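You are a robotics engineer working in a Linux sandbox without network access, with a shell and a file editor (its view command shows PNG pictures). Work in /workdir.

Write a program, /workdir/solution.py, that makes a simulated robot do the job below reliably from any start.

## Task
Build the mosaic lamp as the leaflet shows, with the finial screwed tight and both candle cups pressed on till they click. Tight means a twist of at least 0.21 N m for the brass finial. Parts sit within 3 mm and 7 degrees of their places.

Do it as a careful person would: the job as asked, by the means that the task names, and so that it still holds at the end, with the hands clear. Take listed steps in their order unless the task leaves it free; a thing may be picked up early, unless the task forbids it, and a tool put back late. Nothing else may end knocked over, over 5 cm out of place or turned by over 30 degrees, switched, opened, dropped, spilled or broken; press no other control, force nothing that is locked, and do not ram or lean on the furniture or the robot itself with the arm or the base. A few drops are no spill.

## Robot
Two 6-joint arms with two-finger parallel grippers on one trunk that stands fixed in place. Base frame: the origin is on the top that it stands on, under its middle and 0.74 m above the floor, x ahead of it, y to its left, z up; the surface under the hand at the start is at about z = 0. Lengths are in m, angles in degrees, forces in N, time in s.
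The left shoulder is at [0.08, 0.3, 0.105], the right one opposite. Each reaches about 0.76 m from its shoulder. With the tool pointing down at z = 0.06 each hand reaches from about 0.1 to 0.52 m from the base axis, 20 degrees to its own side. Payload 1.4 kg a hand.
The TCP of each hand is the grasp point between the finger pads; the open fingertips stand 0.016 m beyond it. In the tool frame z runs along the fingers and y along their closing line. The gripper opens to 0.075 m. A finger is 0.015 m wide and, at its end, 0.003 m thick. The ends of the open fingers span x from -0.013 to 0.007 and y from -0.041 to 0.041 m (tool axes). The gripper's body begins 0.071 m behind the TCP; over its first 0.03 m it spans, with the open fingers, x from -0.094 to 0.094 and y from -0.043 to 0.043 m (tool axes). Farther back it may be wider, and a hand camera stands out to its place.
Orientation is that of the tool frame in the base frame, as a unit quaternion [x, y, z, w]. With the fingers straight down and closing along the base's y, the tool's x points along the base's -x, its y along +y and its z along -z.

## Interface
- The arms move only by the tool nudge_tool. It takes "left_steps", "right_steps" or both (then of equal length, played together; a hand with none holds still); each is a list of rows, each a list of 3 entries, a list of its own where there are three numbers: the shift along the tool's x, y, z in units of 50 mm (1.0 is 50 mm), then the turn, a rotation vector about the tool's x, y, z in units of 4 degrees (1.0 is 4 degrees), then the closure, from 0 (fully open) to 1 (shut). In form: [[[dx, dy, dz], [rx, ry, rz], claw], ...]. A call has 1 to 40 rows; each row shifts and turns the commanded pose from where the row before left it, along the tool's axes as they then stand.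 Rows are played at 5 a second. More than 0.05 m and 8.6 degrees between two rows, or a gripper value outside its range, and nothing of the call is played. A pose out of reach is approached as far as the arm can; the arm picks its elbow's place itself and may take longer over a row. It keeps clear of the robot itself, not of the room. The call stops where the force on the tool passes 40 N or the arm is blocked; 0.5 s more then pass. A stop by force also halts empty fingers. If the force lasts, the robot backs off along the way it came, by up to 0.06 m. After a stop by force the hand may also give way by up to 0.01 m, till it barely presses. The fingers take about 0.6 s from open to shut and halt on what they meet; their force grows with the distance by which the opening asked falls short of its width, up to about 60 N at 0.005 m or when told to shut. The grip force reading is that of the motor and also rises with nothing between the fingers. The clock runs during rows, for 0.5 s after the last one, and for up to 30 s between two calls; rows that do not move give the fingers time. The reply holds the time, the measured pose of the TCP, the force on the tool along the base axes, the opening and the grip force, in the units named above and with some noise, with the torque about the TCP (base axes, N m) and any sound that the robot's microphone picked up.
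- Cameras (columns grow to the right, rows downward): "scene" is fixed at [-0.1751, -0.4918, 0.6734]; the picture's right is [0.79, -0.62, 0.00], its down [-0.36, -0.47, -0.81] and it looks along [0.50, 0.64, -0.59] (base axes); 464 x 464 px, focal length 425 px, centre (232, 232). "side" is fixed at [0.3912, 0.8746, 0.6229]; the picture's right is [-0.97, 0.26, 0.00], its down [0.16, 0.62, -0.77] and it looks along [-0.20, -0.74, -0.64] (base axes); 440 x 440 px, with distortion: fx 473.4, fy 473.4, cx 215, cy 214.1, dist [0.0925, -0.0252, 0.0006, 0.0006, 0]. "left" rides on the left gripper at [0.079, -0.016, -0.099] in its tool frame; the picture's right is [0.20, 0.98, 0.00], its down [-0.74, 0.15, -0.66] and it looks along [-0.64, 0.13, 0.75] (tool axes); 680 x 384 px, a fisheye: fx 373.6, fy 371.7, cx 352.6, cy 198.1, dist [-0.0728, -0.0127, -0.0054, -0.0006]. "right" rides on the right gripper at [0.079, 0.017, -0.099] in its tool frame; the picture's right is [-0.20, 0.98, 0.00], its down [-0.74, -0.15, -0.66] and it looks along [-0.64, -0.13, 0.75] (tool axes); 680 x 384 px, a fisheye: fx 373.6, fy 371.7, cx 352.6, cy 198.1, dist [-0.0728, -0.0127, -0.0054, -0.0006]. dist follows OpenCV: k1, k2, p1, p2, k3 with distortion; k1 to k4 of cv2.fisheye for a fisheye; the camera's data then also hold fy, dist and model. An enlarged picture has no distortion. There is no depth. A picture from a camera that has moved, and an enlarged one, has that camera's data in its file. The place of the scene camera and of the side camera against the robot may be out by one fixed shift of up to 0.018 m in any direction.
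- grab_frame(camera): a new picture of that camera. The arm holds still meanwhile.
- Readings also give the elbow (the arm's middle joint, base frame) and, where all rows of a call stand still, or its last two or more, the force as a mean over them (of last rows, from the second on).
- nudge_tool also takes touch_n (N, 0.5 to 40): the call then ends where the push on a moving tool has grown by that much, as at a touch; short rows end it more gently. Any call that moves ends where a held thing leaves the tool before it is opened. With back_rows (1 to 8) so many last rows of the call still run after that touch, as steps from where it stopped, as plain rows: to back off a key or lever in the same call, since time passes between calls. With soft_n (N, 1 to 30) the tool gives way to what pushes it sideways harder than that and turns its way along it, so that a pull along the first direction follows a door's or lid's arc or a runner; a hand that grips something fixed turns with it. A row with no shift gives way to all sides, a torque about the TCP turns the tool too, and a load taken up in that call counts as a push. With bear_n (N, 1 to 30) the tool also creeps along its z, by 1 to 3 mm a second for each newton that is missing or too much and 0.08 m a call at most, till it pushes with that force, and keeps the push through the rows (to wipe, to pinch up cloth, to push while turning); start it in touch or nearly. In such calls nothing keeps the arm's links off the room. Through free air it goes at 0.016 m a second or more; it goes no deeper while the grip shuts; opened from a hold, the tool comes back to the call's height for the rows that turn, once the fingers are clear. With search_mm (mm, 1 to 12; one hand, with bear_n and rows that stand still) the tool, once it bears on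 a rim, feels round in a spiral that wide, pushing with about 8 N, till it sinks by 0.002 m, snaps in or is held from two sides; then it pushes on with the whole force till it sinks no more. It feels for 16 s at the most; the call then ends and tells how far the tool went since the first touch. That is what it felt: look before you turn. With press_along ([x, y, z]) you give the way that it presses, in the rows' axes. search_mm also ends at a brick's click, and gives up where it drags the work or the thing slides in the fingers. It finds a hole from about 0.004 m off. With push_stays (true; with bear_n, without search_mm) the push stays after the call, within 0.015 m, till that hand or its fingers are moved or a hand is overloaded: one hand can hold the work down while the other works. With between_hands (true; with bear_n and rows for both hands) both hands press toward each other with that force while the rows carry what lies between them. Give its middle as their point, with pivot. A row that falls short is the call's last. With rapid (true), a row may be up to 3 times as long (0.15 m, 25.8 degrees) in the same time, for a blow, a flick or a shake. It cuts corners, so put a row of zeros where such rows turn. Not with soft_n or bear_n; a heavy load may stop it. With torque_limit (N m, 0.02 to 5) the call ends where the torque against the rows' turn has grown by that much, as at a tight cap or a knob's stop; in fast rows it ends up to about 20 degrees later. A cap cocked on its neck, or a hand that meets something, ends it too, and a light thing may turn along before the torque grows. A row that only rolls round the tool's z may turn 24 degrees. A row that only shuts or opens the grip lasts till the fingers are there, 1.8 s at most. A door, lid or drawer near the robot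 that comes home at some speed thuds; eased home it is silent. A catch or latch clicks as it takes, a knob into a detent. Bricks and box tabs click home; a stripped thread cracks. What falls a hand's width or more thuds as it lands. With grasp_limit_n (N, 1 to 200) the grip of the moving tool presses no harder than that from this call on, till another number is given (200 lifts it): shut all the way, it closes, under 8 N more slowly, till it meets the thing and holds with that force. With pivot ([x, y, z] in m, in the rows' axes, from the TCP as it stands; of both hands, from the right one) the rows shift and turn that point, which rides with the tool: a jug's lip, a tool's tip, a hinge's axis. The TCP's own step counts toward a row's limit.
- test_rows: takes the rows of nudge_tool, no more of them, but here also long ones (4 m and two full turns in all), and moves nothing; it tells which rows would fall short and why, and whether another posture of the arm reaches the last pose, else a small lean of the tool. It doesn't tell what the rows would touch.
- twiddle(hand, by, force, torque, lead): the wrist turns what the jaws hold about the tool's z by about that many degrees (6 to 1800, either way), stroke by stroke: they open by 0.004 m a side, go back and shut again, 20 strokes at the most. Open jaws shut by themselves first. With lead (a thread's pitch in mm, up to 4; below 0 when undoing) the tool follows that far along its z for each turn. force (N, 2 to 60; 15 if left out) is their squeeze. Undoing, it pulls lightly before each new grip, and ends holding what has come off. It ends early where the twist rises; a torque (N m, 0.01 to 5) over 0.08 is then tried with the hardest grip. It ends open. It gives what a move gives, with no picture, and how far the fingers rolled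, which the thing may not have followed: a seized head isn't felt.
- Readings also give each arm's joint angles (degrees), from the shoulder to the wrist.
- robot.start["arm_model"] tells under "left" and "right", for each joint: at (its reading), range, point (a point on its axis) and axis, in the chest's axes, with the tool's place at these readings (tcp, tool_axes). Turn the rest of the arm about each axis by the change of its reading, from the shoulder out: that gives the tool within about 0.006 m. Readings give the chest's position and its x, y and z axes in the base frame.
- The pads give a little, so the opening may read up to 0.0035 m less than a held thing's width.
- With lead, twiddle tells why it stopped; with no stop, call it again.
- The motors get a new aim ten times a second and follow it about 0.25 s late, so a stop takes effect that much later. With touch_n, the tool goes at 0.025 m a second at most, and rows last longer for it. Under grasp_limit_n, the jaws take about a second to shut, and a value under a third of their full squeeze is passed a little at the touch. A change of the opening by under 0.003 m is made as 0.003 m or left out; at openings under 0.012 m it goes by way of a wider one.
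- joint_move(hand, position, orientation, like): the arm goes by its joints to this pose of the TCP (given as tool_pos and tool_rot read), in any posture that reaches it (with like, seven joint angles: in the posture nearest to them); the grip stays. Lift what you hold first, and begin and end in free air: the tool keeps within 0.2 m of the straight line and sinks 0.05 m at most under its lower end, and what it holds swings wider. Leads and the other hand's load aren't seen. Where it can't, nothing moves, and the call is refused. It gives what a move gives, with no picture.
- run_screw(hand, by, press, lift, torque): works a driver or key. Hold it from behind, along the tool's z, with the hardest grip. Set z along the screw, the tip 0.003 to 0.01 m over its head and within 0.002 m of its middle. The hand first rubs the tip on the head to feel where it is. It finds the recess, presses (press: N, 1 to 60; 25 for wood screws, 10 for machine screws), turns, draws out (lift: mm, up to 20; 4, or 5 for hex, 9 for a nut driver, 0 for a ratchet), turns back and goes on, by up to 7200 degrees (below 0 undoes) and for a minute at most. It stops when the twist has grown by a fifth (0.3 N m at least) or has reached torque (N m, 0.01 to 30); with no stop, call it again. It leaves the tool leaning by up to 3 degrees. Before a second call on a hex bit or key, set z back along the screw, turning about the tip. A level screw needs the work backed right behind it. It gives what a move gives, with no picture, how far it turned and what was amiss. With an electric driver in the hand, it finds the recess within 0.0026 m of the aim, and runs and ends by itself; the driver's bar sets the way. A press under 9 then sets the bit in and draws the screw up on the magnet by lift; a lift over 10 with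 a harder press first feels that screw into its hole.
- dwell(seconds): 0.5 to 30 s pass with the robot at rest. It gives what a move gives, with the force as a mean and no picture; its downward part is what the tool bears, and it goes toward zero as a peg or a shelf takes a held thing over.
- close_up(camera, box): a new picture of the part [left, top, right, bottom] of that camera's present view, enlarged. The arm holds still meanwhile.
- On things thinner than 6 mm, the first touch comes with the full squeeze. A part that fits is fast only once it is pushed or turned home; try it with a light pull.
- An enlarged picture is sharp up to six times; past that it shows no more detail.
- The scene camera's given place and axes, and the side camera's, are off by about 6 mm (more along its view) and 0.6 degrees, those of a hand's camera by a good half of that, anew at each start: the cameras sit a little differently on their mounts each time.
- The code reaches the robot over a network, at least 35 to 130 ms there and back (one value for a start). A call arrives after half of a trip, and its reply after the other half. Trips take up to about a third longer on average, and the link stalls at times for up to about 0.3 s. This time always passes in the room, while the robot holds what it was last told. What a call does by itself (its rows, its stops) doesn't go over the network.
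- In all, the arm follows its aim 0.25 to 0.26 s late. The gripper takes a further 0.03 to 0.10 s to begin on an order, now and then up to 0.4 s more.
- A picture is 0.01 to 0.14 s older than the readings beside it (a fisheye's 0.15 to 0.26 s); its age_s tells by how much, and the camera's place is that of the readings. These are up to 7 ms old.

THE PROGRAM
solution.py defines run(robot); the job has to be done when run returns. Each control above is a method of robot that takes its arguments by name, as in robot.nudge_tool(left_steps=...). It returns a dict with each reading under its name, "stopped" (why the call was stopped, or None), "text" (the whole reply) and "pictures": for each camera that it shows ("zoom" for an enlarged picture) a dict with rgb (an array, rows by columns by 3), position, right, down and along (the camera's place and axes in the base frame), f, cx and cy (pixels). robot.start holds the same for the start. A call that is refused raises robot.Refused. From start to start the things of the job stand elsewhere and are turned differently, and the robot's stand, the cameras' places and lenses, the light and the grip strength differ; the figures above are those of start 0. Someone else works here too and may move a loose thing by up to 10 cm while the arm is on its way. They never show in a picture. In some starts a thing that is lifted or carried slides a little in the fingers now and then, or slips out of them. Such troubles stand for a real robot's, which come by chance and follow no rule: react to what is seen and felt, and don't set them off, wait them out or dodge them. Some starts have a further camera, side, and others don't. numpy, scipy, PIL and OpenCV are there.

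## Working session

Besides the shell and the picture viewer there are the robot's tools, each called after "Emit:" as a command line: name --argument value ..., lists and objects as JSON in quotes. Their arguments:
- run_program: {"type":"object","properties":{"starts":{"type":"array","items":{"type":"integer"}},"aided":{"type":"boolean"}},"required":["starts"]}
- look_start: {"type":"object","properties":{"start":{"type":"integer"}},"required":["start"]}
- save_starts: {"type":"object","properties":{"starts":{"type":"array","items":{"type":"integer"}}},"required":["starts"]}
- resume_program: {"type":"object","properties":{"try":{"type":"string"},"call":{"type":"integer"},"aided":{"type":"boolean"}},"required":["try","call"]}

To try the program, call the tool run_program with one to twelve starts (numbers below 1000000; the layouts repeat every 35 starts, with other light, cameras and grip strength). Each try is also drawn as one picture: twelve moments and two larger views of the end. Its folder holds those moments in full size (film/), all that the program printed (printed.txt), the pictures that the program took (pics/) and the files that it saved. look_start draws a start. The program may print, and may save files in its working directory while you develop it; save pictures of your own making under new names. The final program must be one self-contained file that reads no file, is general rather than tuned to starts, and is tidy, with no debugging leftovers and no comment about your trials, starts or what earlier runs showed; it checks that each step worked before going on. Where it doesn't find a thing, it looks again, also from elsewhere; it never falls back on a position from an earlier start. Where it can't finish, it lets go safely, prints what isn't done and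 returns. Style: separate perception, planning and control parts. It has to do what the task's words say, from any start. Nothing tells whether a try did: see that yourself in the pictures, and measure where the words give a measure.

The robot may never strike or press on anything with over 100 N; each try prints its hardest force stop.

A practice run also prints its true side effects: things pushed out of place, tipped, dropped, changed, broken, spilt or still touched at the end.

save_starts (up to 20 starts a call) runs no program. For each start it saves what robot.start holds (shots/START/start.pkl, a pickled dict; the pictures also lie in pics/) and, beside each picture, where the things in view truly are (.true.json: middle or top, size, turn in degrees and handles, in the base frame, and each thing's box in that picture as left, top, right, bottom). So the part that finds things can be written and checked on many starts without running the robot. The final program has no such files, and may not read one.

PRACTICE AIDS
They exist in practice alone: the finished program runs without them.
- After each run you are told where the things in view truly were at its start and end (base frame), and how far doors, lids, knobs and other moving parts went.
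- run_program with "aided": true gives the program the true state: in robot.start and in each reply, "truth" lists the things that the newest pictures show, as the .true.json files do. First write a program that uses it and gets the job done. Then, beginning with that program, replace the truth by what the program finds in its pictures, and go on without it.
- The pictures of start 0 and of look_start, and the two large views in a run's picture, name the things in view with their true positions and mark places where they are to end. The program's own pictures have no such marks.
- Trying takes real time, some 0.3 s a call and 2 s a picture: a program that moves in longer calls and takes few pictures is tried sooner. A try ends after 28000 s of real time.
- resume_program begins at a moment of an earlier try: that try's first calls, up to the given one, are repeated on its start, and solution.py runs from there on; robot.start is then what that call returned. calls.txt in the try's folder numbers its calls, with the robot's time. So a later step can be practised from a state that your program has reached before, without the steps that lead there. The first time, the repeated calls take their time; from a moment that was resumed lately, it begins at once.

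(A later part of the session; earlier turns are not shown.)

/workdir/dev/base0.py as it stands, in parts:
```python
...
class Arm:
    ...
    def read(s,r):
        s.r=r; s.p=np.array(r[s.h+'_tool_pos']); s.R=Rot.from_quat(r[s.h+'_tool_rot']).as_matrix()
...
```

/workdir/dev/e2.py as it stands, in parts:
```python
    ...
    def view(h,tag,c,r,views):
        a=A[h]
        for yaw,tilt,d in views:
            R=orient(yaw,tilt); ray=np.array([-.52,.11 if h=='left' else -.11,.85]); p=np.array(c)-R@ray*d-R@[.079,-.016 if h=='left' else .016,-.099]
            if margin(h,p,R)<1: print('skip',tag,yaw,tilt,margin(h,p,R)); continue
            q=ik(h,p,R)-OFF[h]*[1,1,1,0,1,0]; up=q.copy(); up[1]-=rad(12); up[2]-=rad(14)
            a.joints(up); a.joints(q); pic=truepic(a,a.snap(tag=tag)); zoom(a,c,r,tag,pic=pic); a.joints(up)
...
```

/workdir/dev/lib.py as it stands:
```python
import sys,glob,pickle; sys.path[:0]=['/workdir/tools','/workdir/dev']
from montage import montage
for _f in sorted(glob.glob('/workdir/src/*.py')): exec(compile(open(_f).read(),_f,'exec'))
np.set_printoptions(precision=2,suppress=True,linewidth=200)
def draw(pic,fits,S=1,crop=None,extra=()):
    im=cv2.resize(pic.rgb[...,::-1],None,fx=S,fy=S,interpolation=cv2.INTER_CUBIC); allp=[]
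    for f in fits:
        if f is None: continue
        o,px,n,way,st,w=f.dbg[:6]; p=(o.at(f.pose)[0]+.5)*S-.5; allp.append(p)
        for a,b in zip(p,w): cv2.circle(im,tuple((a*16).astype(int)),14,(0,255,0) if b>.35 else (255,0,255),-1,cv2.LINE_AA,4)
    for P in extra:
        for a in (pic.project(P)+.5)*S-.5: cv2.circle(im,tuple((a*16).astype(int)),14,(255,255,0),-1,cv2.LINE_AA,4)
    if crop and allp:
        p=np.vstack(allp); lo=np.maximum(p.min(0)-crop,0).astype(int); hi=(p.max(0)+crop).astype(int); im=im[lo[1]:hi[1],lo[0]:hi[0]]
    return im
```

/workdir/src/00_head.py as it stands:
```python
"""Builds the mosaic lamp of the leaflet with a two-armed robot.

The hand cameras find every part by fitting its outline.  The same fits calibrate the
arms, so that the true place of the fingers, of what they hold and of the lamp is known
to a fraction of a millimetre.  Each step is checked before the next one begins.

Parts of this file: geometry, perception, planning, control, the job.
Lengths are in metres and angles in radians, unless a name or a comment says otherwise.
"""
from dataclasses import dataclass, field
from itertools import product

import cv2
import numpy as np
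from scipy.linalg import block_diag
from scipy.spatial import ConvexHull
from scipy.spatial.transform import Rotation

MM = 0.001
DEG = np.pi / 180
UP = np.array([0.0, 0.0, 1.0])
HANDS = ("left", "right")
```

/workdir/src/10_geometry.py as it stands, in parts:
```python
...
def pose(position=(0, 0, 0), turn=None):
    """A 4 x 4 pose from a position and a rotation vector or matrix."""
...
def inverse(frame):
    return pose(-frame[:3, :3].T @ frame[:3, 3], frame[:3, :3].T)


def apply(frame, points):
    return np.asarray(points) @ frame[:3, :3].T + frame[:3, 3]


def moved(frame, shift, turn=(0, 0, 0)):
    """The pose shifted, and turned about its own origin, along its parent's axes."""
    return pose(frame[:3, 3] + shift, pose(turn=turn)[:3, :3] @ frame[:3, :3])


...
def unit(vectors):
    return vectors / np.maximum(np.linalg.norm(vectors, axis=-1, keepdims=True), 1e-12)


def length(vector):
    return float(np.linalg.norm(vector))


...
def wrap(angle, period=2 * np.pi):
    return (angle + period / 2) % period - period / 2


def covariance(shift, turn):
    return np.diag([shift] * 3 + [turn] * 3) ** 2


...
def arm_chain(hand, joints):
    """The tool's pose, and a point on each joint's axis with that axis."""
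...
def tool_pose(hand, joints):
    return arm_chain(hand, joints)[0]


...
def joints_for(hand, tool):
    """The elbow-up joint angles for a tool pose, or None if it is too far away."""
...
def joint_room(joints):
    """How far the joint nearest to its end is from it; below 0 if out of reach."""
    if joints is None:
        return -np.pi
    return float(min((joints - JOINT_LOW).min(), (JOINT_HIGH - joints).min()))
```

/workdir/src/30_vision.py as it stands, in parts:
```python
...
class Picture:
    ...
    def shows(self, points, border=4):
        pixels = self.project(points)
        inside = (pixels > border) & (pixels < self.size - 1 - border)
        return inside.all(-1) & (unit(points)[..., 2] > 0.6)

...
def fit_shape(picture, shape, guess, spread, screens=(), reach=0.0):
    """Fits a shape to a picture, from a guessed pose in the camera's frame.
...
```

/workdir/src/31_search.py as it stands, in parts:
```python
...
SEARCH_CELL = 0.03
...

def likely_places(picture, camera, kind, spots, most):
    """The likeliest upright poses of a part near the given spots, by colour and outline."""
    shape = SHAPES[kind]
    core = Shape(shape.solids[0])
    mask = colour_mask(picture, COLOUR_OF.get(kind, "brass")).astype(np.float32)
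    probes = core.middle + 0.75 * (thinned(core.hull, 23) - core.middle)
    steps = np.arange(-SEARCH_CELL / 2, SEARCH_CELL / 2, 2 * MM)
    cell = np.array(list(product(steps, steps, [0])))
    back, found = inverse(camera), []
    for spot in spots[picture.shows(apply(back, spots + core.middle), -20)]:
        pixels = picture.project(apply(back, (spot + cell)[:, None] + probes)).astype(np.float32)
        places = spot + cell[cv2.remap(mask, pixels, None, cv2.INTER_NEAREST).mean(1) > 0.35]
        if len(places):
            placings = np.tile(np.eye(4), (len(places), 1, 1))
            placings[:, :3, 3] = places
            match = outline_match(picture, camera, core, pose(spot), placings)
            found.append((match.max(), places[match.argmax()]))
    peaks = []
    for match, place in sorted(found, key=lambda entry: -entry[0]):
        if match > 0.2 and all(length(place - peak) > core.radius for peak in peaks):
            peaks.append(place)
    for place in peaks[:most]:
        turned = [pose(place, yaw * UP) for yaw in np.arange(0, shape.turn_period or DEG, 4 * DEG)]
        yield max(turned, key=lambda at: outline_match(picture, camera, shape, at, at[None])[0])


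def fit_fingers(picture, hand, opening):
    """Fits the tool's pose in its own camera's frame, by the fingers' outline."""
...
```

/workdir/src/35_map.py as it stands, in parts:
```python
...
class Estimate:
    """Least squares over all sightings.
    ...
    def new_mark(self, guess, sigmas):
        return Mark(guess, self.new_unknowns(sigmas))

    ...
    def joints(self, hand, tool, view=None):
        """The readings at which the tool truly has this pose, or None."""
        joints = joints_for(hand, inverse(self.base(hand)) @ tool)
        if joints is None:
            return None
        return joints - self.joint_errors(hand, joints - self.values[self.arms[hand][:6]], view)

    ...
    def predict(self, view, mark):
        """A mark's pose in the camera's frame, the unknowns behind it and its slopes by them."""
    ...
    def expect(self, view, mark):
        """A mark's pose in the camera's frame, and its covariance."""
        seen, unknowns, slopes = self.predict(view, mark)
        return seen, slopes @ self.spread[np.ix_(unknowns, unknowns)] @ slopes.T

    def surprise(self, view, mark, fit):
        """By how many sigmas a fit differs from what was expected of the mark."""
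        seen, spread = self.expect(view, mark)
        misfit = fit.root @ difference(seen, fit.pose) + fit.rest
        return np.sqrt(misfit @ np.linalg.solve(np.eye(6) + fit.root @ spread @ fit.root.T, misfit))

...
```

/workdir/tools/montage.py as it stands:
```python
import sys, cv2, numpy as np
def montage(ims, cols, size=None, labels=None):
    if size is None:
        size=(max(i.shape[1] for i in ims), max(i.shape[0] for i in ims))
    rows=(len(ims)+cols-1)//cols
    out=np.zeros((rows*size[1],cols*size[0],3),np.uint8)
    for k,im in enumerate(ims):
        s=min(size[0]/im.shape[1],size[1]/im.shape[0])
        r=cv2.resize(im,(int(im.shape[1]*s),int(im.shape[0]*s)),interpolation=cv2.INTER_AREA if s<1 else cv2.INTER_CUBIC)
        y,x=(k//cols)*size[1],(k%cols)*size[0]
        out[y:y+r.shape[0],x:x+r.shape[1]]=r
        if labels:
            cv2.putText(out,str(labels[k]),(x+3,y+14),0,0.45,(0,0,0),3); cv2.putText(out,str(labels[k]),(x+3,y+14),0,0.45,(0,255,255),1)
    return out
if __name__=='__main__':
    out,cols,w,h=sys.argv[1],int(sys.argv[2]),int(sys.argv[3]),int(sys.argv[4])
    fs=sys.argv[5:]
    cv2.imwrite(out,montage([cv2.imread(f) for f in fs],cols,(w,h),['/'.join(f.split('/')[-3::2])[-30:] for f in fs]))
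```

View /workdir/view/m1.png

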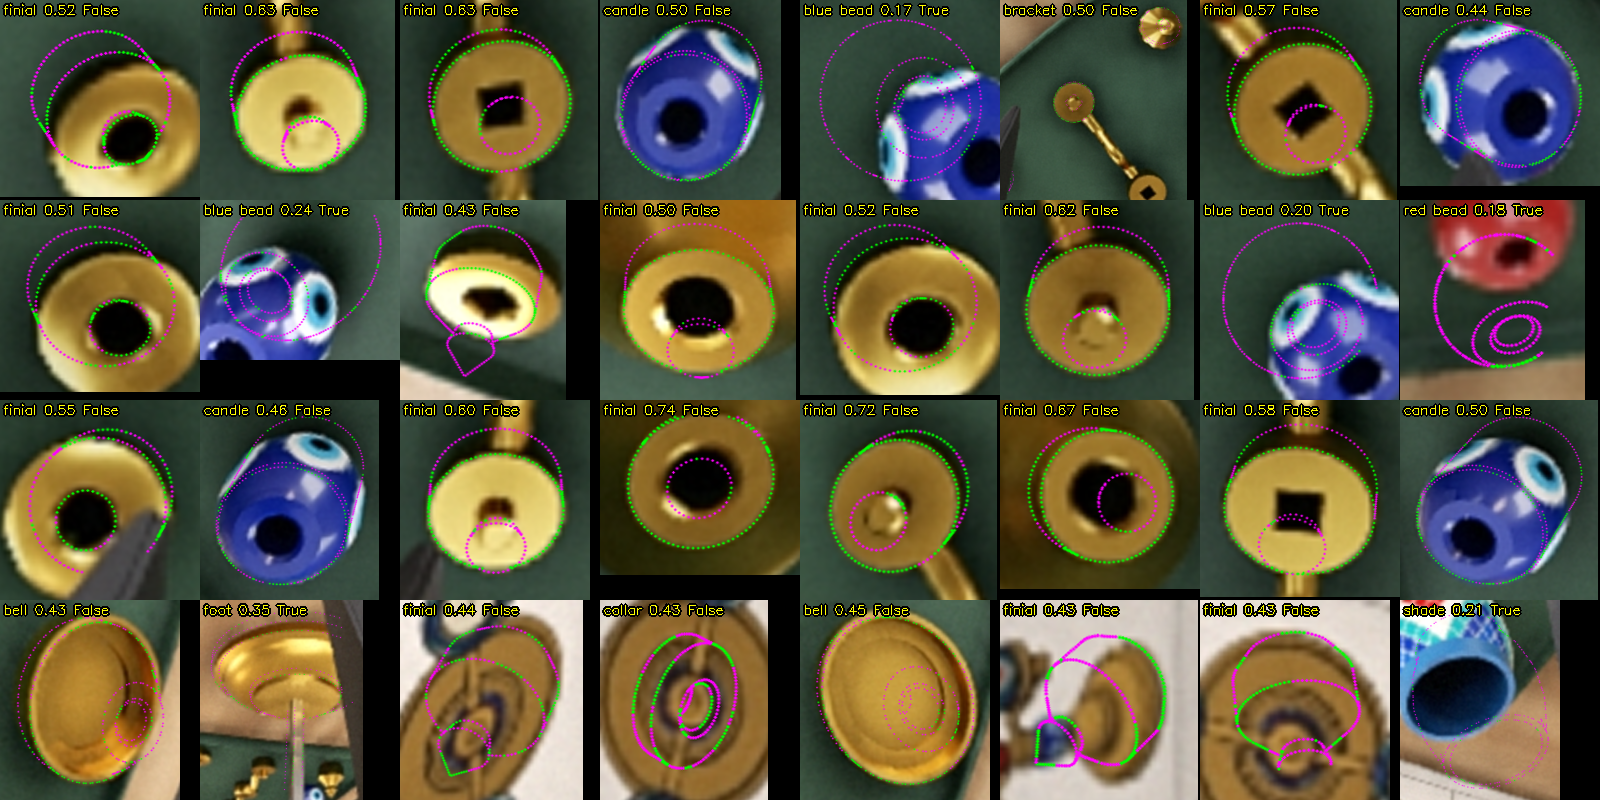

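```bash
cd /workdir && cat > src/38_scene.py <<'EOF'
# ======================================================================================
# Perception: where the parts are
# ======================================================================================

TRAY_FLOOR = 4 * MM
TABLE_SPOTS = np.array(list(product(np.arange(0.06, 0.56, SEARCH_CELL),
                                    np.arange(-0.72, 0.73, SEARCH_CELL), [TRAY_FLOOR])))
FOUND_SCORE, KEPT_SCORE = 0.47, 0.4


@dataclass(eq=False)
class Part:
    kind: str
    mark: Mark = None         # None while the part is in a hand or its place is not known
    built_in: bool = False

    @property
    def shape(self):
        return SHAPES[self.kind]


@dataclass(eq=False)
class Look:
    """A picture, its view, and the shapes of the hand and its load in the camera's frame."""
    picture: Picture
    view: View
    hand_shapes: list
    sighted: set = field(default_factory=set)


class Scene:
    """Keeps the parts' places up to date from the looks that it is given."""

    def __init__(self, kinds):
        self.estimate = Estimate()
        self.parts = [Part(kind) for kind in kinds]

    def first(self, kind):
        return next(part for part in self.parts if part.kind == kind)

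    def known(self):
        return [part for part in self.parts if part.mark]

    def place(self, part):
        return self.estimate.place(part.mark)

    def assume(self, part, at, across, height, tilt):
        """Starts a part's place afresh from a guess and its sigmas."""
        yaw = 5 * DEG if part.shape.turn_period else 1e-4
        part.mark = self.estimate.new_mark(at, [across, across, height, tilt, tilt, yaw])

    def screens(self, look, part, seen):
        """All that may hide some of a part with this pose in the camera's frame."""
        def cone(shape, at):
            rays = unit(apply(at, shape.hull))
            middle = unit(rays.mean(0))
            return middle, np.arccos((rays @ middle).min())

        back, found = inverse(self.estimate.camera(look.view)), list(look.hand_shapes)
        middle, width = cone(part.shape, seen)
        for other in self.known():
            at = back @ self.place(other)
            other_middle, other_width = cone(other.shape, at)
            if other is not part and middle @ other_middle > np.cos(width + other_width):
                found.append((other.shape, at))
        return found

    def fit(self, look, part, slack=0.0):
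        """Fits a part near where it is expected; None if that is mostly out of view."""
        guess, spread = self.estimate.expect(look.view, part.mark)
        if look.picture.shows(apply(guess, part.shape.hull)).mean() < 0.25:
            return None
        reach = min(2.5 * np.sqrt(spread[0, 0] + spread[1, 1]), 0.025) + slack
        spread = 3 * spread + covariance(MM + slack / 2, 0.3 * DEG)
        fit = fit_shape(look.picture, part.shape, guess, spread,
                        self.screens(look, part, guess), reach)
        if fit: dev_fit(look, part.kind, fit, self.estimate.surprise(look.view, part.mark, fit))  #DEV
        return fit if fit and fit.seen > 0.25 else None

    def keep(self, look, part, fit):
        self.estimate.add(look.view, part.mark, fit)
        look.sighted.add(part)

    def calibrate(self, look):
        """Refines the estimate by the parts that the look shows where they are expected."""
        def coverage(part):
            seen = self.estimate.predict(look.view, part.mark)[0]
            return look.picture.shows(apply(seen, part.shape.hull), 20).mean() - length(seen[:3, 3])

        for part in sorted(set(self.known()) - look.sighted, key=coverage, reverse=True):
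            fit = self.fit(look, part)
            if (fit and fit.score > FOUND_SCORE and fit.seen > 0.5
                    and self.estimate.surprise(look.view, part.mark, fit) < 5):
                self.keep(look, part, fit)

    def calibrate_fingers(self, look, opening):
        fit = fit_fingers(look.picture, look.view.hand, opening)
        if fit: dev_fit(look, "fingers", fit, self.estimate.surprise(look.view, None, fit))  #DEV
        if fit and fit.score > 0.6:
            self.estimate.add(look.view, None, fit)

    def follow(self, look, part, slack):
        """Finds a part that may have shifted by up to slack; tells whether it did."""
        fit = self.fit(look, part, slack)
        if not fit or fit.score < KEPT_SCORE:
            return False
        if self.estimate.surprise(look.view, part.mark, fit) > 4.5:
            self.assume(part, self.place(part), 0.01, 2 * MM, 0.5 * DEG)
        self.keep(look, part, fit)
        return True

    def discover(self, look, part, height=0.5 * MM):
        """Searches a look for a part that stands anywhere; height is the sigma of its z."""
        camera = self.estimate.camera(look.view)
        spots = TABLE_SPOTS - UP * (TRAY_FLOOR if part.kind == "foot" else 0)
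        spots = spots[np.linalg.norm(spots - camera[:3, 3], axis=1) < 0.48]
        best = None
        for at in likely_places(look.picture, camera, part.kind, spots, self.is_vacant):
            self.assume(part, at, 3 * MM, max(height, 2 * MM), 0.1 * DEG)
            fit, part.mark = self.fit(look, part), None
            needed = 0.6 if part.kind == "foot" else 0.85
            if fit and fit.seen > needed and fit.score > (best[1].score if best else FOUND_SCORE):
                best = at, fit
        if best:
            self.assume(part, best[0], 0.05, height, 0.1 * DEG)
            self.keep(look, part, best[1])
        return best is not None

    def is_vacant(self, point, radius):
        """Whether something round could stand there beside the known parts."""
        return all(length((apply(self.place(part), solid.origin) - point)[:2])
                   > 0.8 * (radius + solid.radius)
                   for part in self.known() if self.place(part)[2, 3] < 0.02
                   for solid in part.shape.solids if isinstance(solid, Lathe))

    def measure_grip(self, look, part, grip):
        """The pose of a held part in the tool's frame, from a guess; None if it isn't seen."""
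        mount = self.estimate.mount(look.view.hand)
        seen, screens = inverse(mount) @ grip, look.hand_shapes[:1]
        for reach in (6 * MM, 0, 0):
            fit = fit_shape(look.picture, part.shape, seen, covariance(3 * MM, 4 * DEG), screens, reach)
            if fit is None:
                return None
            seen = fit.pose
        dev_fit(look, "held " + part.kind, fit, 0)  #DEV
        return mount @ seen if fit.score > KEPT_SCORE else None


EOF
python3 - <<'EOF'
s=open('/workdir/src/31_search.py').read()
s=s.replace('spots, most):','spots, is_vacant):').replace('''        if match > 0.2 and all(length(place - peak) > core.radius for peak in peaks):
            peaks.append(place)
    for place in peaks[:most]:''','''        if (len(peaks) < 3 and match > 0.22 and is_vacant(place, core.radius)
                and all(length(place - peak) > 1.6 * core.radius for peak in peaks)):
            peaks.append(place)
    for place in peaks:''').replace('''mean(1) > 0.35]''','''mean(1) > share]''').replace('''    steps = np.arange(-SEARCH_CELL''','''    share = 0.6 if kind == "candle" else 0.35
    steps = np.arange(-SEARCH_CELL''')
open('/workdir/src/31_search.py','w').write(s)
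EOF
cat > src/50_plan.py <<'EOF'
# ======================================================================================
# Planning: what goes where, how it is held, and the way there
# ======================================================================================

@dataclass(frozen=True)
class Hold:
    """How a kind of part is held, in mm above its bottom, and how hard, in N."""
    width: float
    pinch: float      # where the pads touch it
    tips: float       # how low the fingertips go
    force: float


HOLDS = {"bell": Hold(56, 5.5, 1.5, 30), "blue bead": Hold(42, 17, 7, 25),
         "collar": Hold(34, 6, 1.5, 25), "bracket": Hold(27, 8, 2, 40),
         "red bead": Hold(31, 12, 4, 25), "finial": Hold(28, 11, 2.5, 25),
         "cup": Hold(56, 21, 12, 40), "candle": Hold(36, 23, 14, 12),
         "shade": Hold(58, 34, 24, 12)}


@dataclass(frozen=True)
class Step:
    """A step of the leaflet.  Its part goes on the base part, in whose frame (mm) its bottom
    first meets the base at height `entry` and comes to rest at height `seat`."""
    part: int
    base: int
    entry: float
    seat: float
    x: float = 0.0


KINDS = ("foot", "bell", "blue bead", "collar", "bracket", "red bead", "finial",
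         "cup", "cup", "candle", "candle", "shade", "shade")
STEPS = (Step(1, 0, 159, 29), Step(2, 0, 159, 61), Step(3, 0, 159, 95), Step(4, 0, 159, 107),
         Step(5, 0, 159, 123), Step(6, 0, 159, 147),
         Step(7, 4, 21.5, 12, -PEG_X), Step(8, 4, 21.5, 12, PEG_X),
         Step(9, 7, 27, 16.5), Step(10, 8, 27, 16.5), Step(11, 7, 58, 18), Step(12, 8, 58, 18))

# Postures of the left arm, in degrees; the right arm mirrors them.
SURVEY = ((-50, -10, 0, -5, 10, 0), (-65, -40, 30, -15, 20, -110), (-20, -35, 25, -15, 30, -105),
          (35, 10, -20, -10, 20, -110), (-35, 5, -10, -20, -30, 95), (45, -25, 10, -10, -10, 105),
          (45, -30, 20, -25, -25, 110))
PARKED = (25, -25, 10, -5, 0, 0)
PICK_HOVER, PLACE_HOVER = 0.055, 0.015
TILTS = np.arange(-30, 31, 5) * DEG
HEADINGS = np.arange(-180, 180, 10) * DEG
SIDES = unit(np.array([side for side in product((-1.0, 0, 1), repeat=3) if any(side)]))


def posture(hand, degrees):
    mirror = 1 if hand == "left" else -1
    return np.array(degrees) * DEG * [mirror, 1, 1, 1, mirror, mirror]


def clear_opening(kind):
    return min(HOLDS[kind].width * MM + 0.014, OPEN)


def grasp(kind, tilt, heading):
    """The tool's pose in an upright part's frame.  With tilt above 0 the camera is low."""
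    hold = HOLDS[kind]
    turn = Rotation.from_euler("yz", [np.pi - tilt, heading]).as_matrix()
    pad_x = -2.0 if tilt < 0 else 0.0
    corner = (7 + pad_x) * abs(np.sin(tilt))
    pad = np.array([pad_x, 0, 16 - (hold.pinch - hold.tips - corner) / np.cos(tilt)])
    return pose((UP * hold.pinch - turn @ pad) * MM, turn)


class Body:
    """The room that a hand takes up, with what it carries: convex pieces in the tool's frame."""

    def __init__(self, opening, load=None):
        half = opening / 2 / MM
        levels = ((16, 3), (3, 5), (-12, 7.3), (-30, 15), (-49, 23), (-60, 23))
        pieces = [[(x, side * (half + y), z) for z, thick in pair
                   for x in (7.5, 0.82 * z - 20.5) for y in (0, thick)]
                  for pair in zip(levels, levels[1:]) for side in (-1, 1)]
        pieces += [list(product(*box)) for box in (
            ((-94, 9), (-half - 34, half + 34), (-58, -78)), ((-94, 4), (-45, 45), (-78, -110)),
            ((-80, -8), (-36, 36), (-110, -200)), ((-10, 75), (-22, 22), (-108, -128)),
            ((68, 102), (-34, 34), (-90, -128)))]
        pieces = [np.array(piece) * MM for piece in pieces]
        self.bulk = np.vstack(pieces[6:])
        if load is not None:
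            pieces.append(load)
        self.corners = np.vstack(pieces)
        self.bounds = np.array([(piece @ SIDES.T).max(0) for piece in pieces])

    def distance(self, tool, points):
        local = apply(inverse(tool), points)
        local = local[((local > self.corners.min(0) - 0.04) & (local < self.corners.max(0) + 0.04)).all(1)]
        return ((local @ SIDES.T)[:, None] - self.bounds).max(2).min(initial=0.04)


def solid_points(kind):
    """Points that fill out a part, in its frame."""
    points = SHAPES[kind].hull
    if kind == "foot":
        extra = product((-4, 4), (-4, 4), range(30, 160, 6))
    elif kind == "bracket":
        extra = [(side * x, y, np.interp(x, (22, 33, 42, 58), (12, 24, 24, 10)))
                 for side in (-1, 1) for x in range(14, 68, 4) for y in (-4, 4)]
    else:
        extra = [(0, 0, SHAPES[kind].height / MM)]
    points = np.vstack([points, np.array(list(extra)) * MM])
    return points[np.unique((points / (4 * MM)).round(), axis=0, return_index=True)[1]]


class Room:
    """What a hand has to keep clear of: the parts, the robot's own bases and mast, and
    whatever else may stand on the table beyond the parts, like the leaflet behind the lamp."""

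    def __init__(self, scene):
        self.estimate = scene.estimate
        ring = np.array([(np.cos(a), np.sin(a), 0) for a in np.arange(0, 360, 20) * DEG])
        posts = [centre * [1, 1, 0] + radius * ring + UP * z
                 for centre, radius, height in ((ARM_BASE["left"], 0.06, 0.16), (np.zeros(3), 0.04, 0.5),
                                                (ARM_BASE["right"], 0.06, 0.16))
                 for z in np.arange(0, height, 0.025)]
        self.points = np.vstack(posts + [apply(scene.place(part), solid_points(part.kind))
                                         for part in scene.known()])
        self.outward, self.border = ring, (np.reshape(scene.work_area, (-1, 3)) @ ring.T).max(0, initial=-1)

    def without(self, point, radius):
        """This room with nothing within the radius of the upright line through the point."""
        room = copy(self)
        room.points = self.points[np.linalg.norm((self.points - point)[:, :2], axis=1) > radius]
        return room

    def clearance(self, body, tool):
        bulk = apply(tool, body.bulk)
        beyond = bulk @ self.outward.T - self.border - 0.065
        ground = np.maximum(np.clip(1.4 * beyond.max(1), 0.014, 0.12),
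                            np.clip(1.4 * beyond[:, 0], 0, 0.28) * (self.border[0] > 0))
        return min(body.distance(tool, self.points), (bulk[:, 2] - ground).min())

    def ease(self, hand, tool, lifts, body):
        """How well a hand can work straight above a pose; below 0 it can't, near 1 is best."""
        poses = [moved(tool, UP * lift) for lift in lifts]
        slack = min(joint_room(self.estimate.joints(hand, at)) for at in poses) / DEG - 1
        if slack < 0:
            return -1.0
        gap = min(self.clearance(body, at) for at in poses) / MM - 2
        return min(slack / (slack + 5), gap / (abs(gap) + 5)) + 0.001 * min(slack, 20)

    def raised(self, hand, joints, height):
        """The joints with the TCP raised to this height, leaning outward as far as that takes."""
        tool = tool_pose(hand, joints)
        tool[2, 3] = max(tool[2, 3], height)
        for _ in range(12):
            found = joints_for(hand, tool)
            if found is None:
                return joints
            excess = found[3] - max(JOINT_HIGH[3] - 2 * DEG, joints[3])
            if excess < 0.05 * DEG:
                break
            tool = moved(tool, 0, -0.7 * excess * arm_chain(hand, found)[2][3])
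        return np.clip(found, JOINT_LOW + DEG, JOINT_HIGH - DEG)

    def route(self, hand, start, goal, body):
        """Joint waypoints up, across and down, no higher than is needed to pass clear."""
        def gap(joints):
            return self.clearance(body, self.estimate.tool(hand, joints))

        wanted, best = min(0.03, gap(start) - 2 * MM, gap(goal) - 2 * MM), None
        low, high = (tool_pose(hand, end)[2, 3] for end in (start, goal))
        for height in max(low, high) + np.arange(0, 0.25, 0.025):
            up, down = ([self.raised(hand, end, z) for z in np.linspace(level, height, 5)]
                        for end, level in ((start, low), (goal, high)))
            across = np.linspace(up[-1], down[-1], 25)
            needed = np.interp(np.arange(25), (0, 5, 19, 24), (wanted, 0.03, 0.03, wanted))
            spare = min(gap(joints) - need for joints, need in zip(across, needed))
            if best is None or spare > best[0]:
                best = spare, up + down[::-1]
            if spare >= 0:
                break
        return best[1]


@dataclass
class Plan:
    hand: str
    pick: np.ndarray      # the tool's pose when it takes the part
    place: np.ndarray     # and when the part is seated
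    ease: float


def plan_transfer(room, kind, source, target, rise, hands=HANDS, tilts=TILTS):
    """The best way to bring a part from its pose to the target, which it enters from `rise` above."""
    body, shape = Body(clear_opening(kind)), SHAPES[kind]
    around = room.without(source[:3, 3], HOLDS[kind].width / 2 * MM + 1.5 * MM)
    best = None
    for hand, tilt in product(hands, tilts):
        grasps = [grasp(kind, tilt, heading) for heading in HEADINGS]
        places = np.array([around.ease(hand, target @ g, np.linspace(rise + PLACE_HOVER, 0, 3), body)
                           for g in grasps])
        if places.max() < (best.ease if best else 0):
            continue
        picks = np.array([around.ease(hand, source @ g, (0, PICK_HOVER), body) for g in grasps])
        ease = np.minimum.outer(picks, places) + 0.05 * (np.add.outer(picks, places) - 2)
        if shape.turn_period:
            ease[abs(wrap(np.subtract.outer(HEADINGS, HEADINGS), shape.turn_period)) > DEG] = -1
        ease -= 0.15 * abs(tilt)
        i, j = np.unravel_index(ease.argmax(), ease.shape)
        if min(picks[i], places[j]) > 0 and ease[i, j] > (best.ease if best else -0.5):
            best = Plan(hand, source @ grasps[i], target @ grasps[j], ease[i, j])
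            best.dbg = (hand, round(tilt / DEG), round(picks[i], 2), round(places[j], 2))  #DEV
    return best


EOF
sed -i 's/^from dataclasses/from copy import copy\nfrom dataclasses/' src/00_head.py
sed -i 's/^        self.parts = \[Part(kind) for kind in kinds\]/&\n        self.work_area = []/' src/38_scene.py
cat > dev/t_plan.py <<'EOF'
exec(open('dev/lib.py').read())
import time
A=[(.335,.18),(.385,.52),(.235,.44),(.385,.36),(.31,.445),(.235,.525),(.235,.36),(.228,-.03),(.228,-.14),(.308,-.03),(.308,-.14),(.39,-.03),(.39,-.14)]
def mk(d,j4):
    sc=Scene(KINDS)
    for h in HANDS: sc.estimate.values[sc.estimate.arms[h][3]]=j4*DEG
    for p,xy in zip(sc.parts,A): sc.assume(p,pose([xy[0]+d[0],xy[1]+d[1],.004*(p.kind!='foot')],UP*np.pi/2),1,1,1)
    sc.work_area=[sc.place(p)[:3,3] for p in sc.parts]; return sc
if __name__=='__main__':
 for d in ((0,0),(-.05,-.25)):
    sc=mk(d,float(sys.argv[1]))
    for s in STEPS:
        p=sc.parts[s.part]; T=sc.place(sc.parts[s.base])@pose(np.array([s.x,0,s.seat])*MM); t=time.time()
        pl=plan_transfer(Room(sc),p.kind,sc.place(p),T,(s.entry-s.seat)*MM)
        print(p.kind,pl and (pl.dbg,(sc.estimate.joints(pl.hand,pl.pick)/DEG).round(),(sc.estimate.joints(pl.hand,moved(pl.place,UP*((s.entry-s.seat)*MM+.015)))/DEG).round()),'%.1f s'%(time.time()-t)); sc.assume(p,T,1,1,1)
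EOF
python3 dev/t_plan.py 0 | sed 's/np.float64//g;s/array//g'
```

```text
bell (('left', -25, (0.66), (0.31)), ([ 17.,  25.,  16., -44.,  25., -98.]), ([ -1.,   1.,   6.,  -7., -25.,  91.])) 0.5 s
blue bead (('left', -25, (0.68), (0.67)), ([  9.,  -8.,  53., -45.,  25., -89.]), ([ -45.,   -6.,   11.,  -13.,   24., -107.])) 0.5 s
collar (('left', 15, (0.89), (0.62)), ([ 11.,  12.,  24., -49.,  -8., -30.]), ([-24.,   3.,  -5., -12.,   6.,  23.])) 0.6 s
bracket (('left', 15, (0.65), (0.44)), ([ 29.,   7.,  29., -39.,  15.,  80.]), ([-23.,   5.,  -7.,  -8., -11., -46.])) 0.8 s
red bead (('left', 15, (0.9), (0.63)), ([ 52.,   2.,  35., -52.,  -1.,  -2.]), ([-23.,   4.,  -7., -11.,  -7., -26.])) 0.6 s
finial (('left', 15, (0.86), (0.64)), ([ 18., -20.,  53., -45.,  10.,  41.]), ([-24.,   3.,  -6., -12.,   6.,  23.])) 0.7 s
cup (('left', 20, (0.81), (0.81)), ([-64.,  15.,  18., -53.,   5.,  13.]), ([-35.,   6.,  -3., -23.,  -5., -14.])) 1.1 s
cup (('left', 25, (0.81), (0.79)), ([-70.,  32.,  -5., -52.,   4.,   9.]), ([ -3.,  -8.,  11., -21., -18., -44.])) 0.8 s
candle (('left', 20, (0.85), (0.36)), ([-55.,  26.,   2., -43.,  14.,  43.]), ([-38.,   9., -11., -14.,  12.,  36.])) 0.9 s
candle (('left', 20, (0.77), (0.37)), ([-62.,  47., -33., -32.,  10.,  30.]), ([ -9.,  -7.,   5., -19.,   3.,   8.])) 0.6 s
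shade (('left', 30, (0.87), (0.76)), ([-48.,  28.,  -0., -55.,  14.,  25.]), ([-40.,   2., -11., -18.,  15.,  27.])) 0.5 s
shade (('left', 30, (0.88), (0.77)), ([-53.,  46., -30., -47.,   2.,   3.]), ([ -8., -13.,   3., -21.,  -1.,  -2.])) 0.4 s
bell (('left', -25, (0.66), (0.31)), ([-26.,  23.,  19., -27.,  20., -51.]), ([ -73.,   24.,  -23.,   -9.,   24., -108.])) 0.6 s
blue bead (('left', -30, (0.65), (0.65)), ([  4., -17.,  63., -38., -29.,  73.]), ([ -75.,   23.,  -20.,  -12.,   29., -108.])) 0.6 s
collar (('right', 15, (0.77), (0.62)), ([ 56.,  48., -32., -32.,   1.,   4.]), ([ 46.,   8., -10., -13.,   1.,   4.])) 0.9 s
bracket (('right', 25, (0.79), (0.46)), ([ 66.,  49., -32., -41.,  10.,  22.]), ([ 41.,   2.,  -4., -16.,  19.,  46.])) 0.9 s
red bead (('left', 25, (0.61), (0.64)), ([-27., -30.,  59., -25.,  25.,  98.]), ([-56.,  28., -36., -13., -14., -31.])) 0.8 s
finial (('right', 15, (0.87), (0.63)), ([ 73.,  32.,  -5., -43.,  -1.,  -3.]), ([ 46.,   8., -11., -13.,   1.,   4.])) 0.8 s
cup (('right', -15, (0.63), (0.63)), ([ 34., -12.,  51., -27.,  -9.,  35.]), ([  16.,   -9.,   16.,  -11.,   15., -106.])) 1.1 s
cup (('right', 20, (0.72), (0.8)), ([-31., -33.,  58., -36., -17., -57.]), ([ 54.,  16., -15., -21.,  -1.,  -4.])) 1.2 s
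candle (('right', 20, (0.78), (0.36)), ([  9., -22.,  52., -46., -13., -37.]), ([ 36.,  -7.,   4., -15., -12., -34.])) 0.9 s
candle (('right', 20, (0.85), (0.36)), ([-27., -17.,  49., -49.,  12.,  36.]), ([ 52.,  19., -25., -11.,  12.,  36.])) 1.0 s
shade (('right', 30, (0.87), (0.76)), ([  9., -12.,  45., -61., -14., -26.]), ([ 35., -15.,   4., -20.,  -2.,  -4.])) 0.6 s
shade (('right', 30, (0.9), (0.76)), ([-10.,  -5.,  39., -55., -23., -45.]), ([ 53.,   9., -19., -21.,   3.,   6.])) 0.6 s
```

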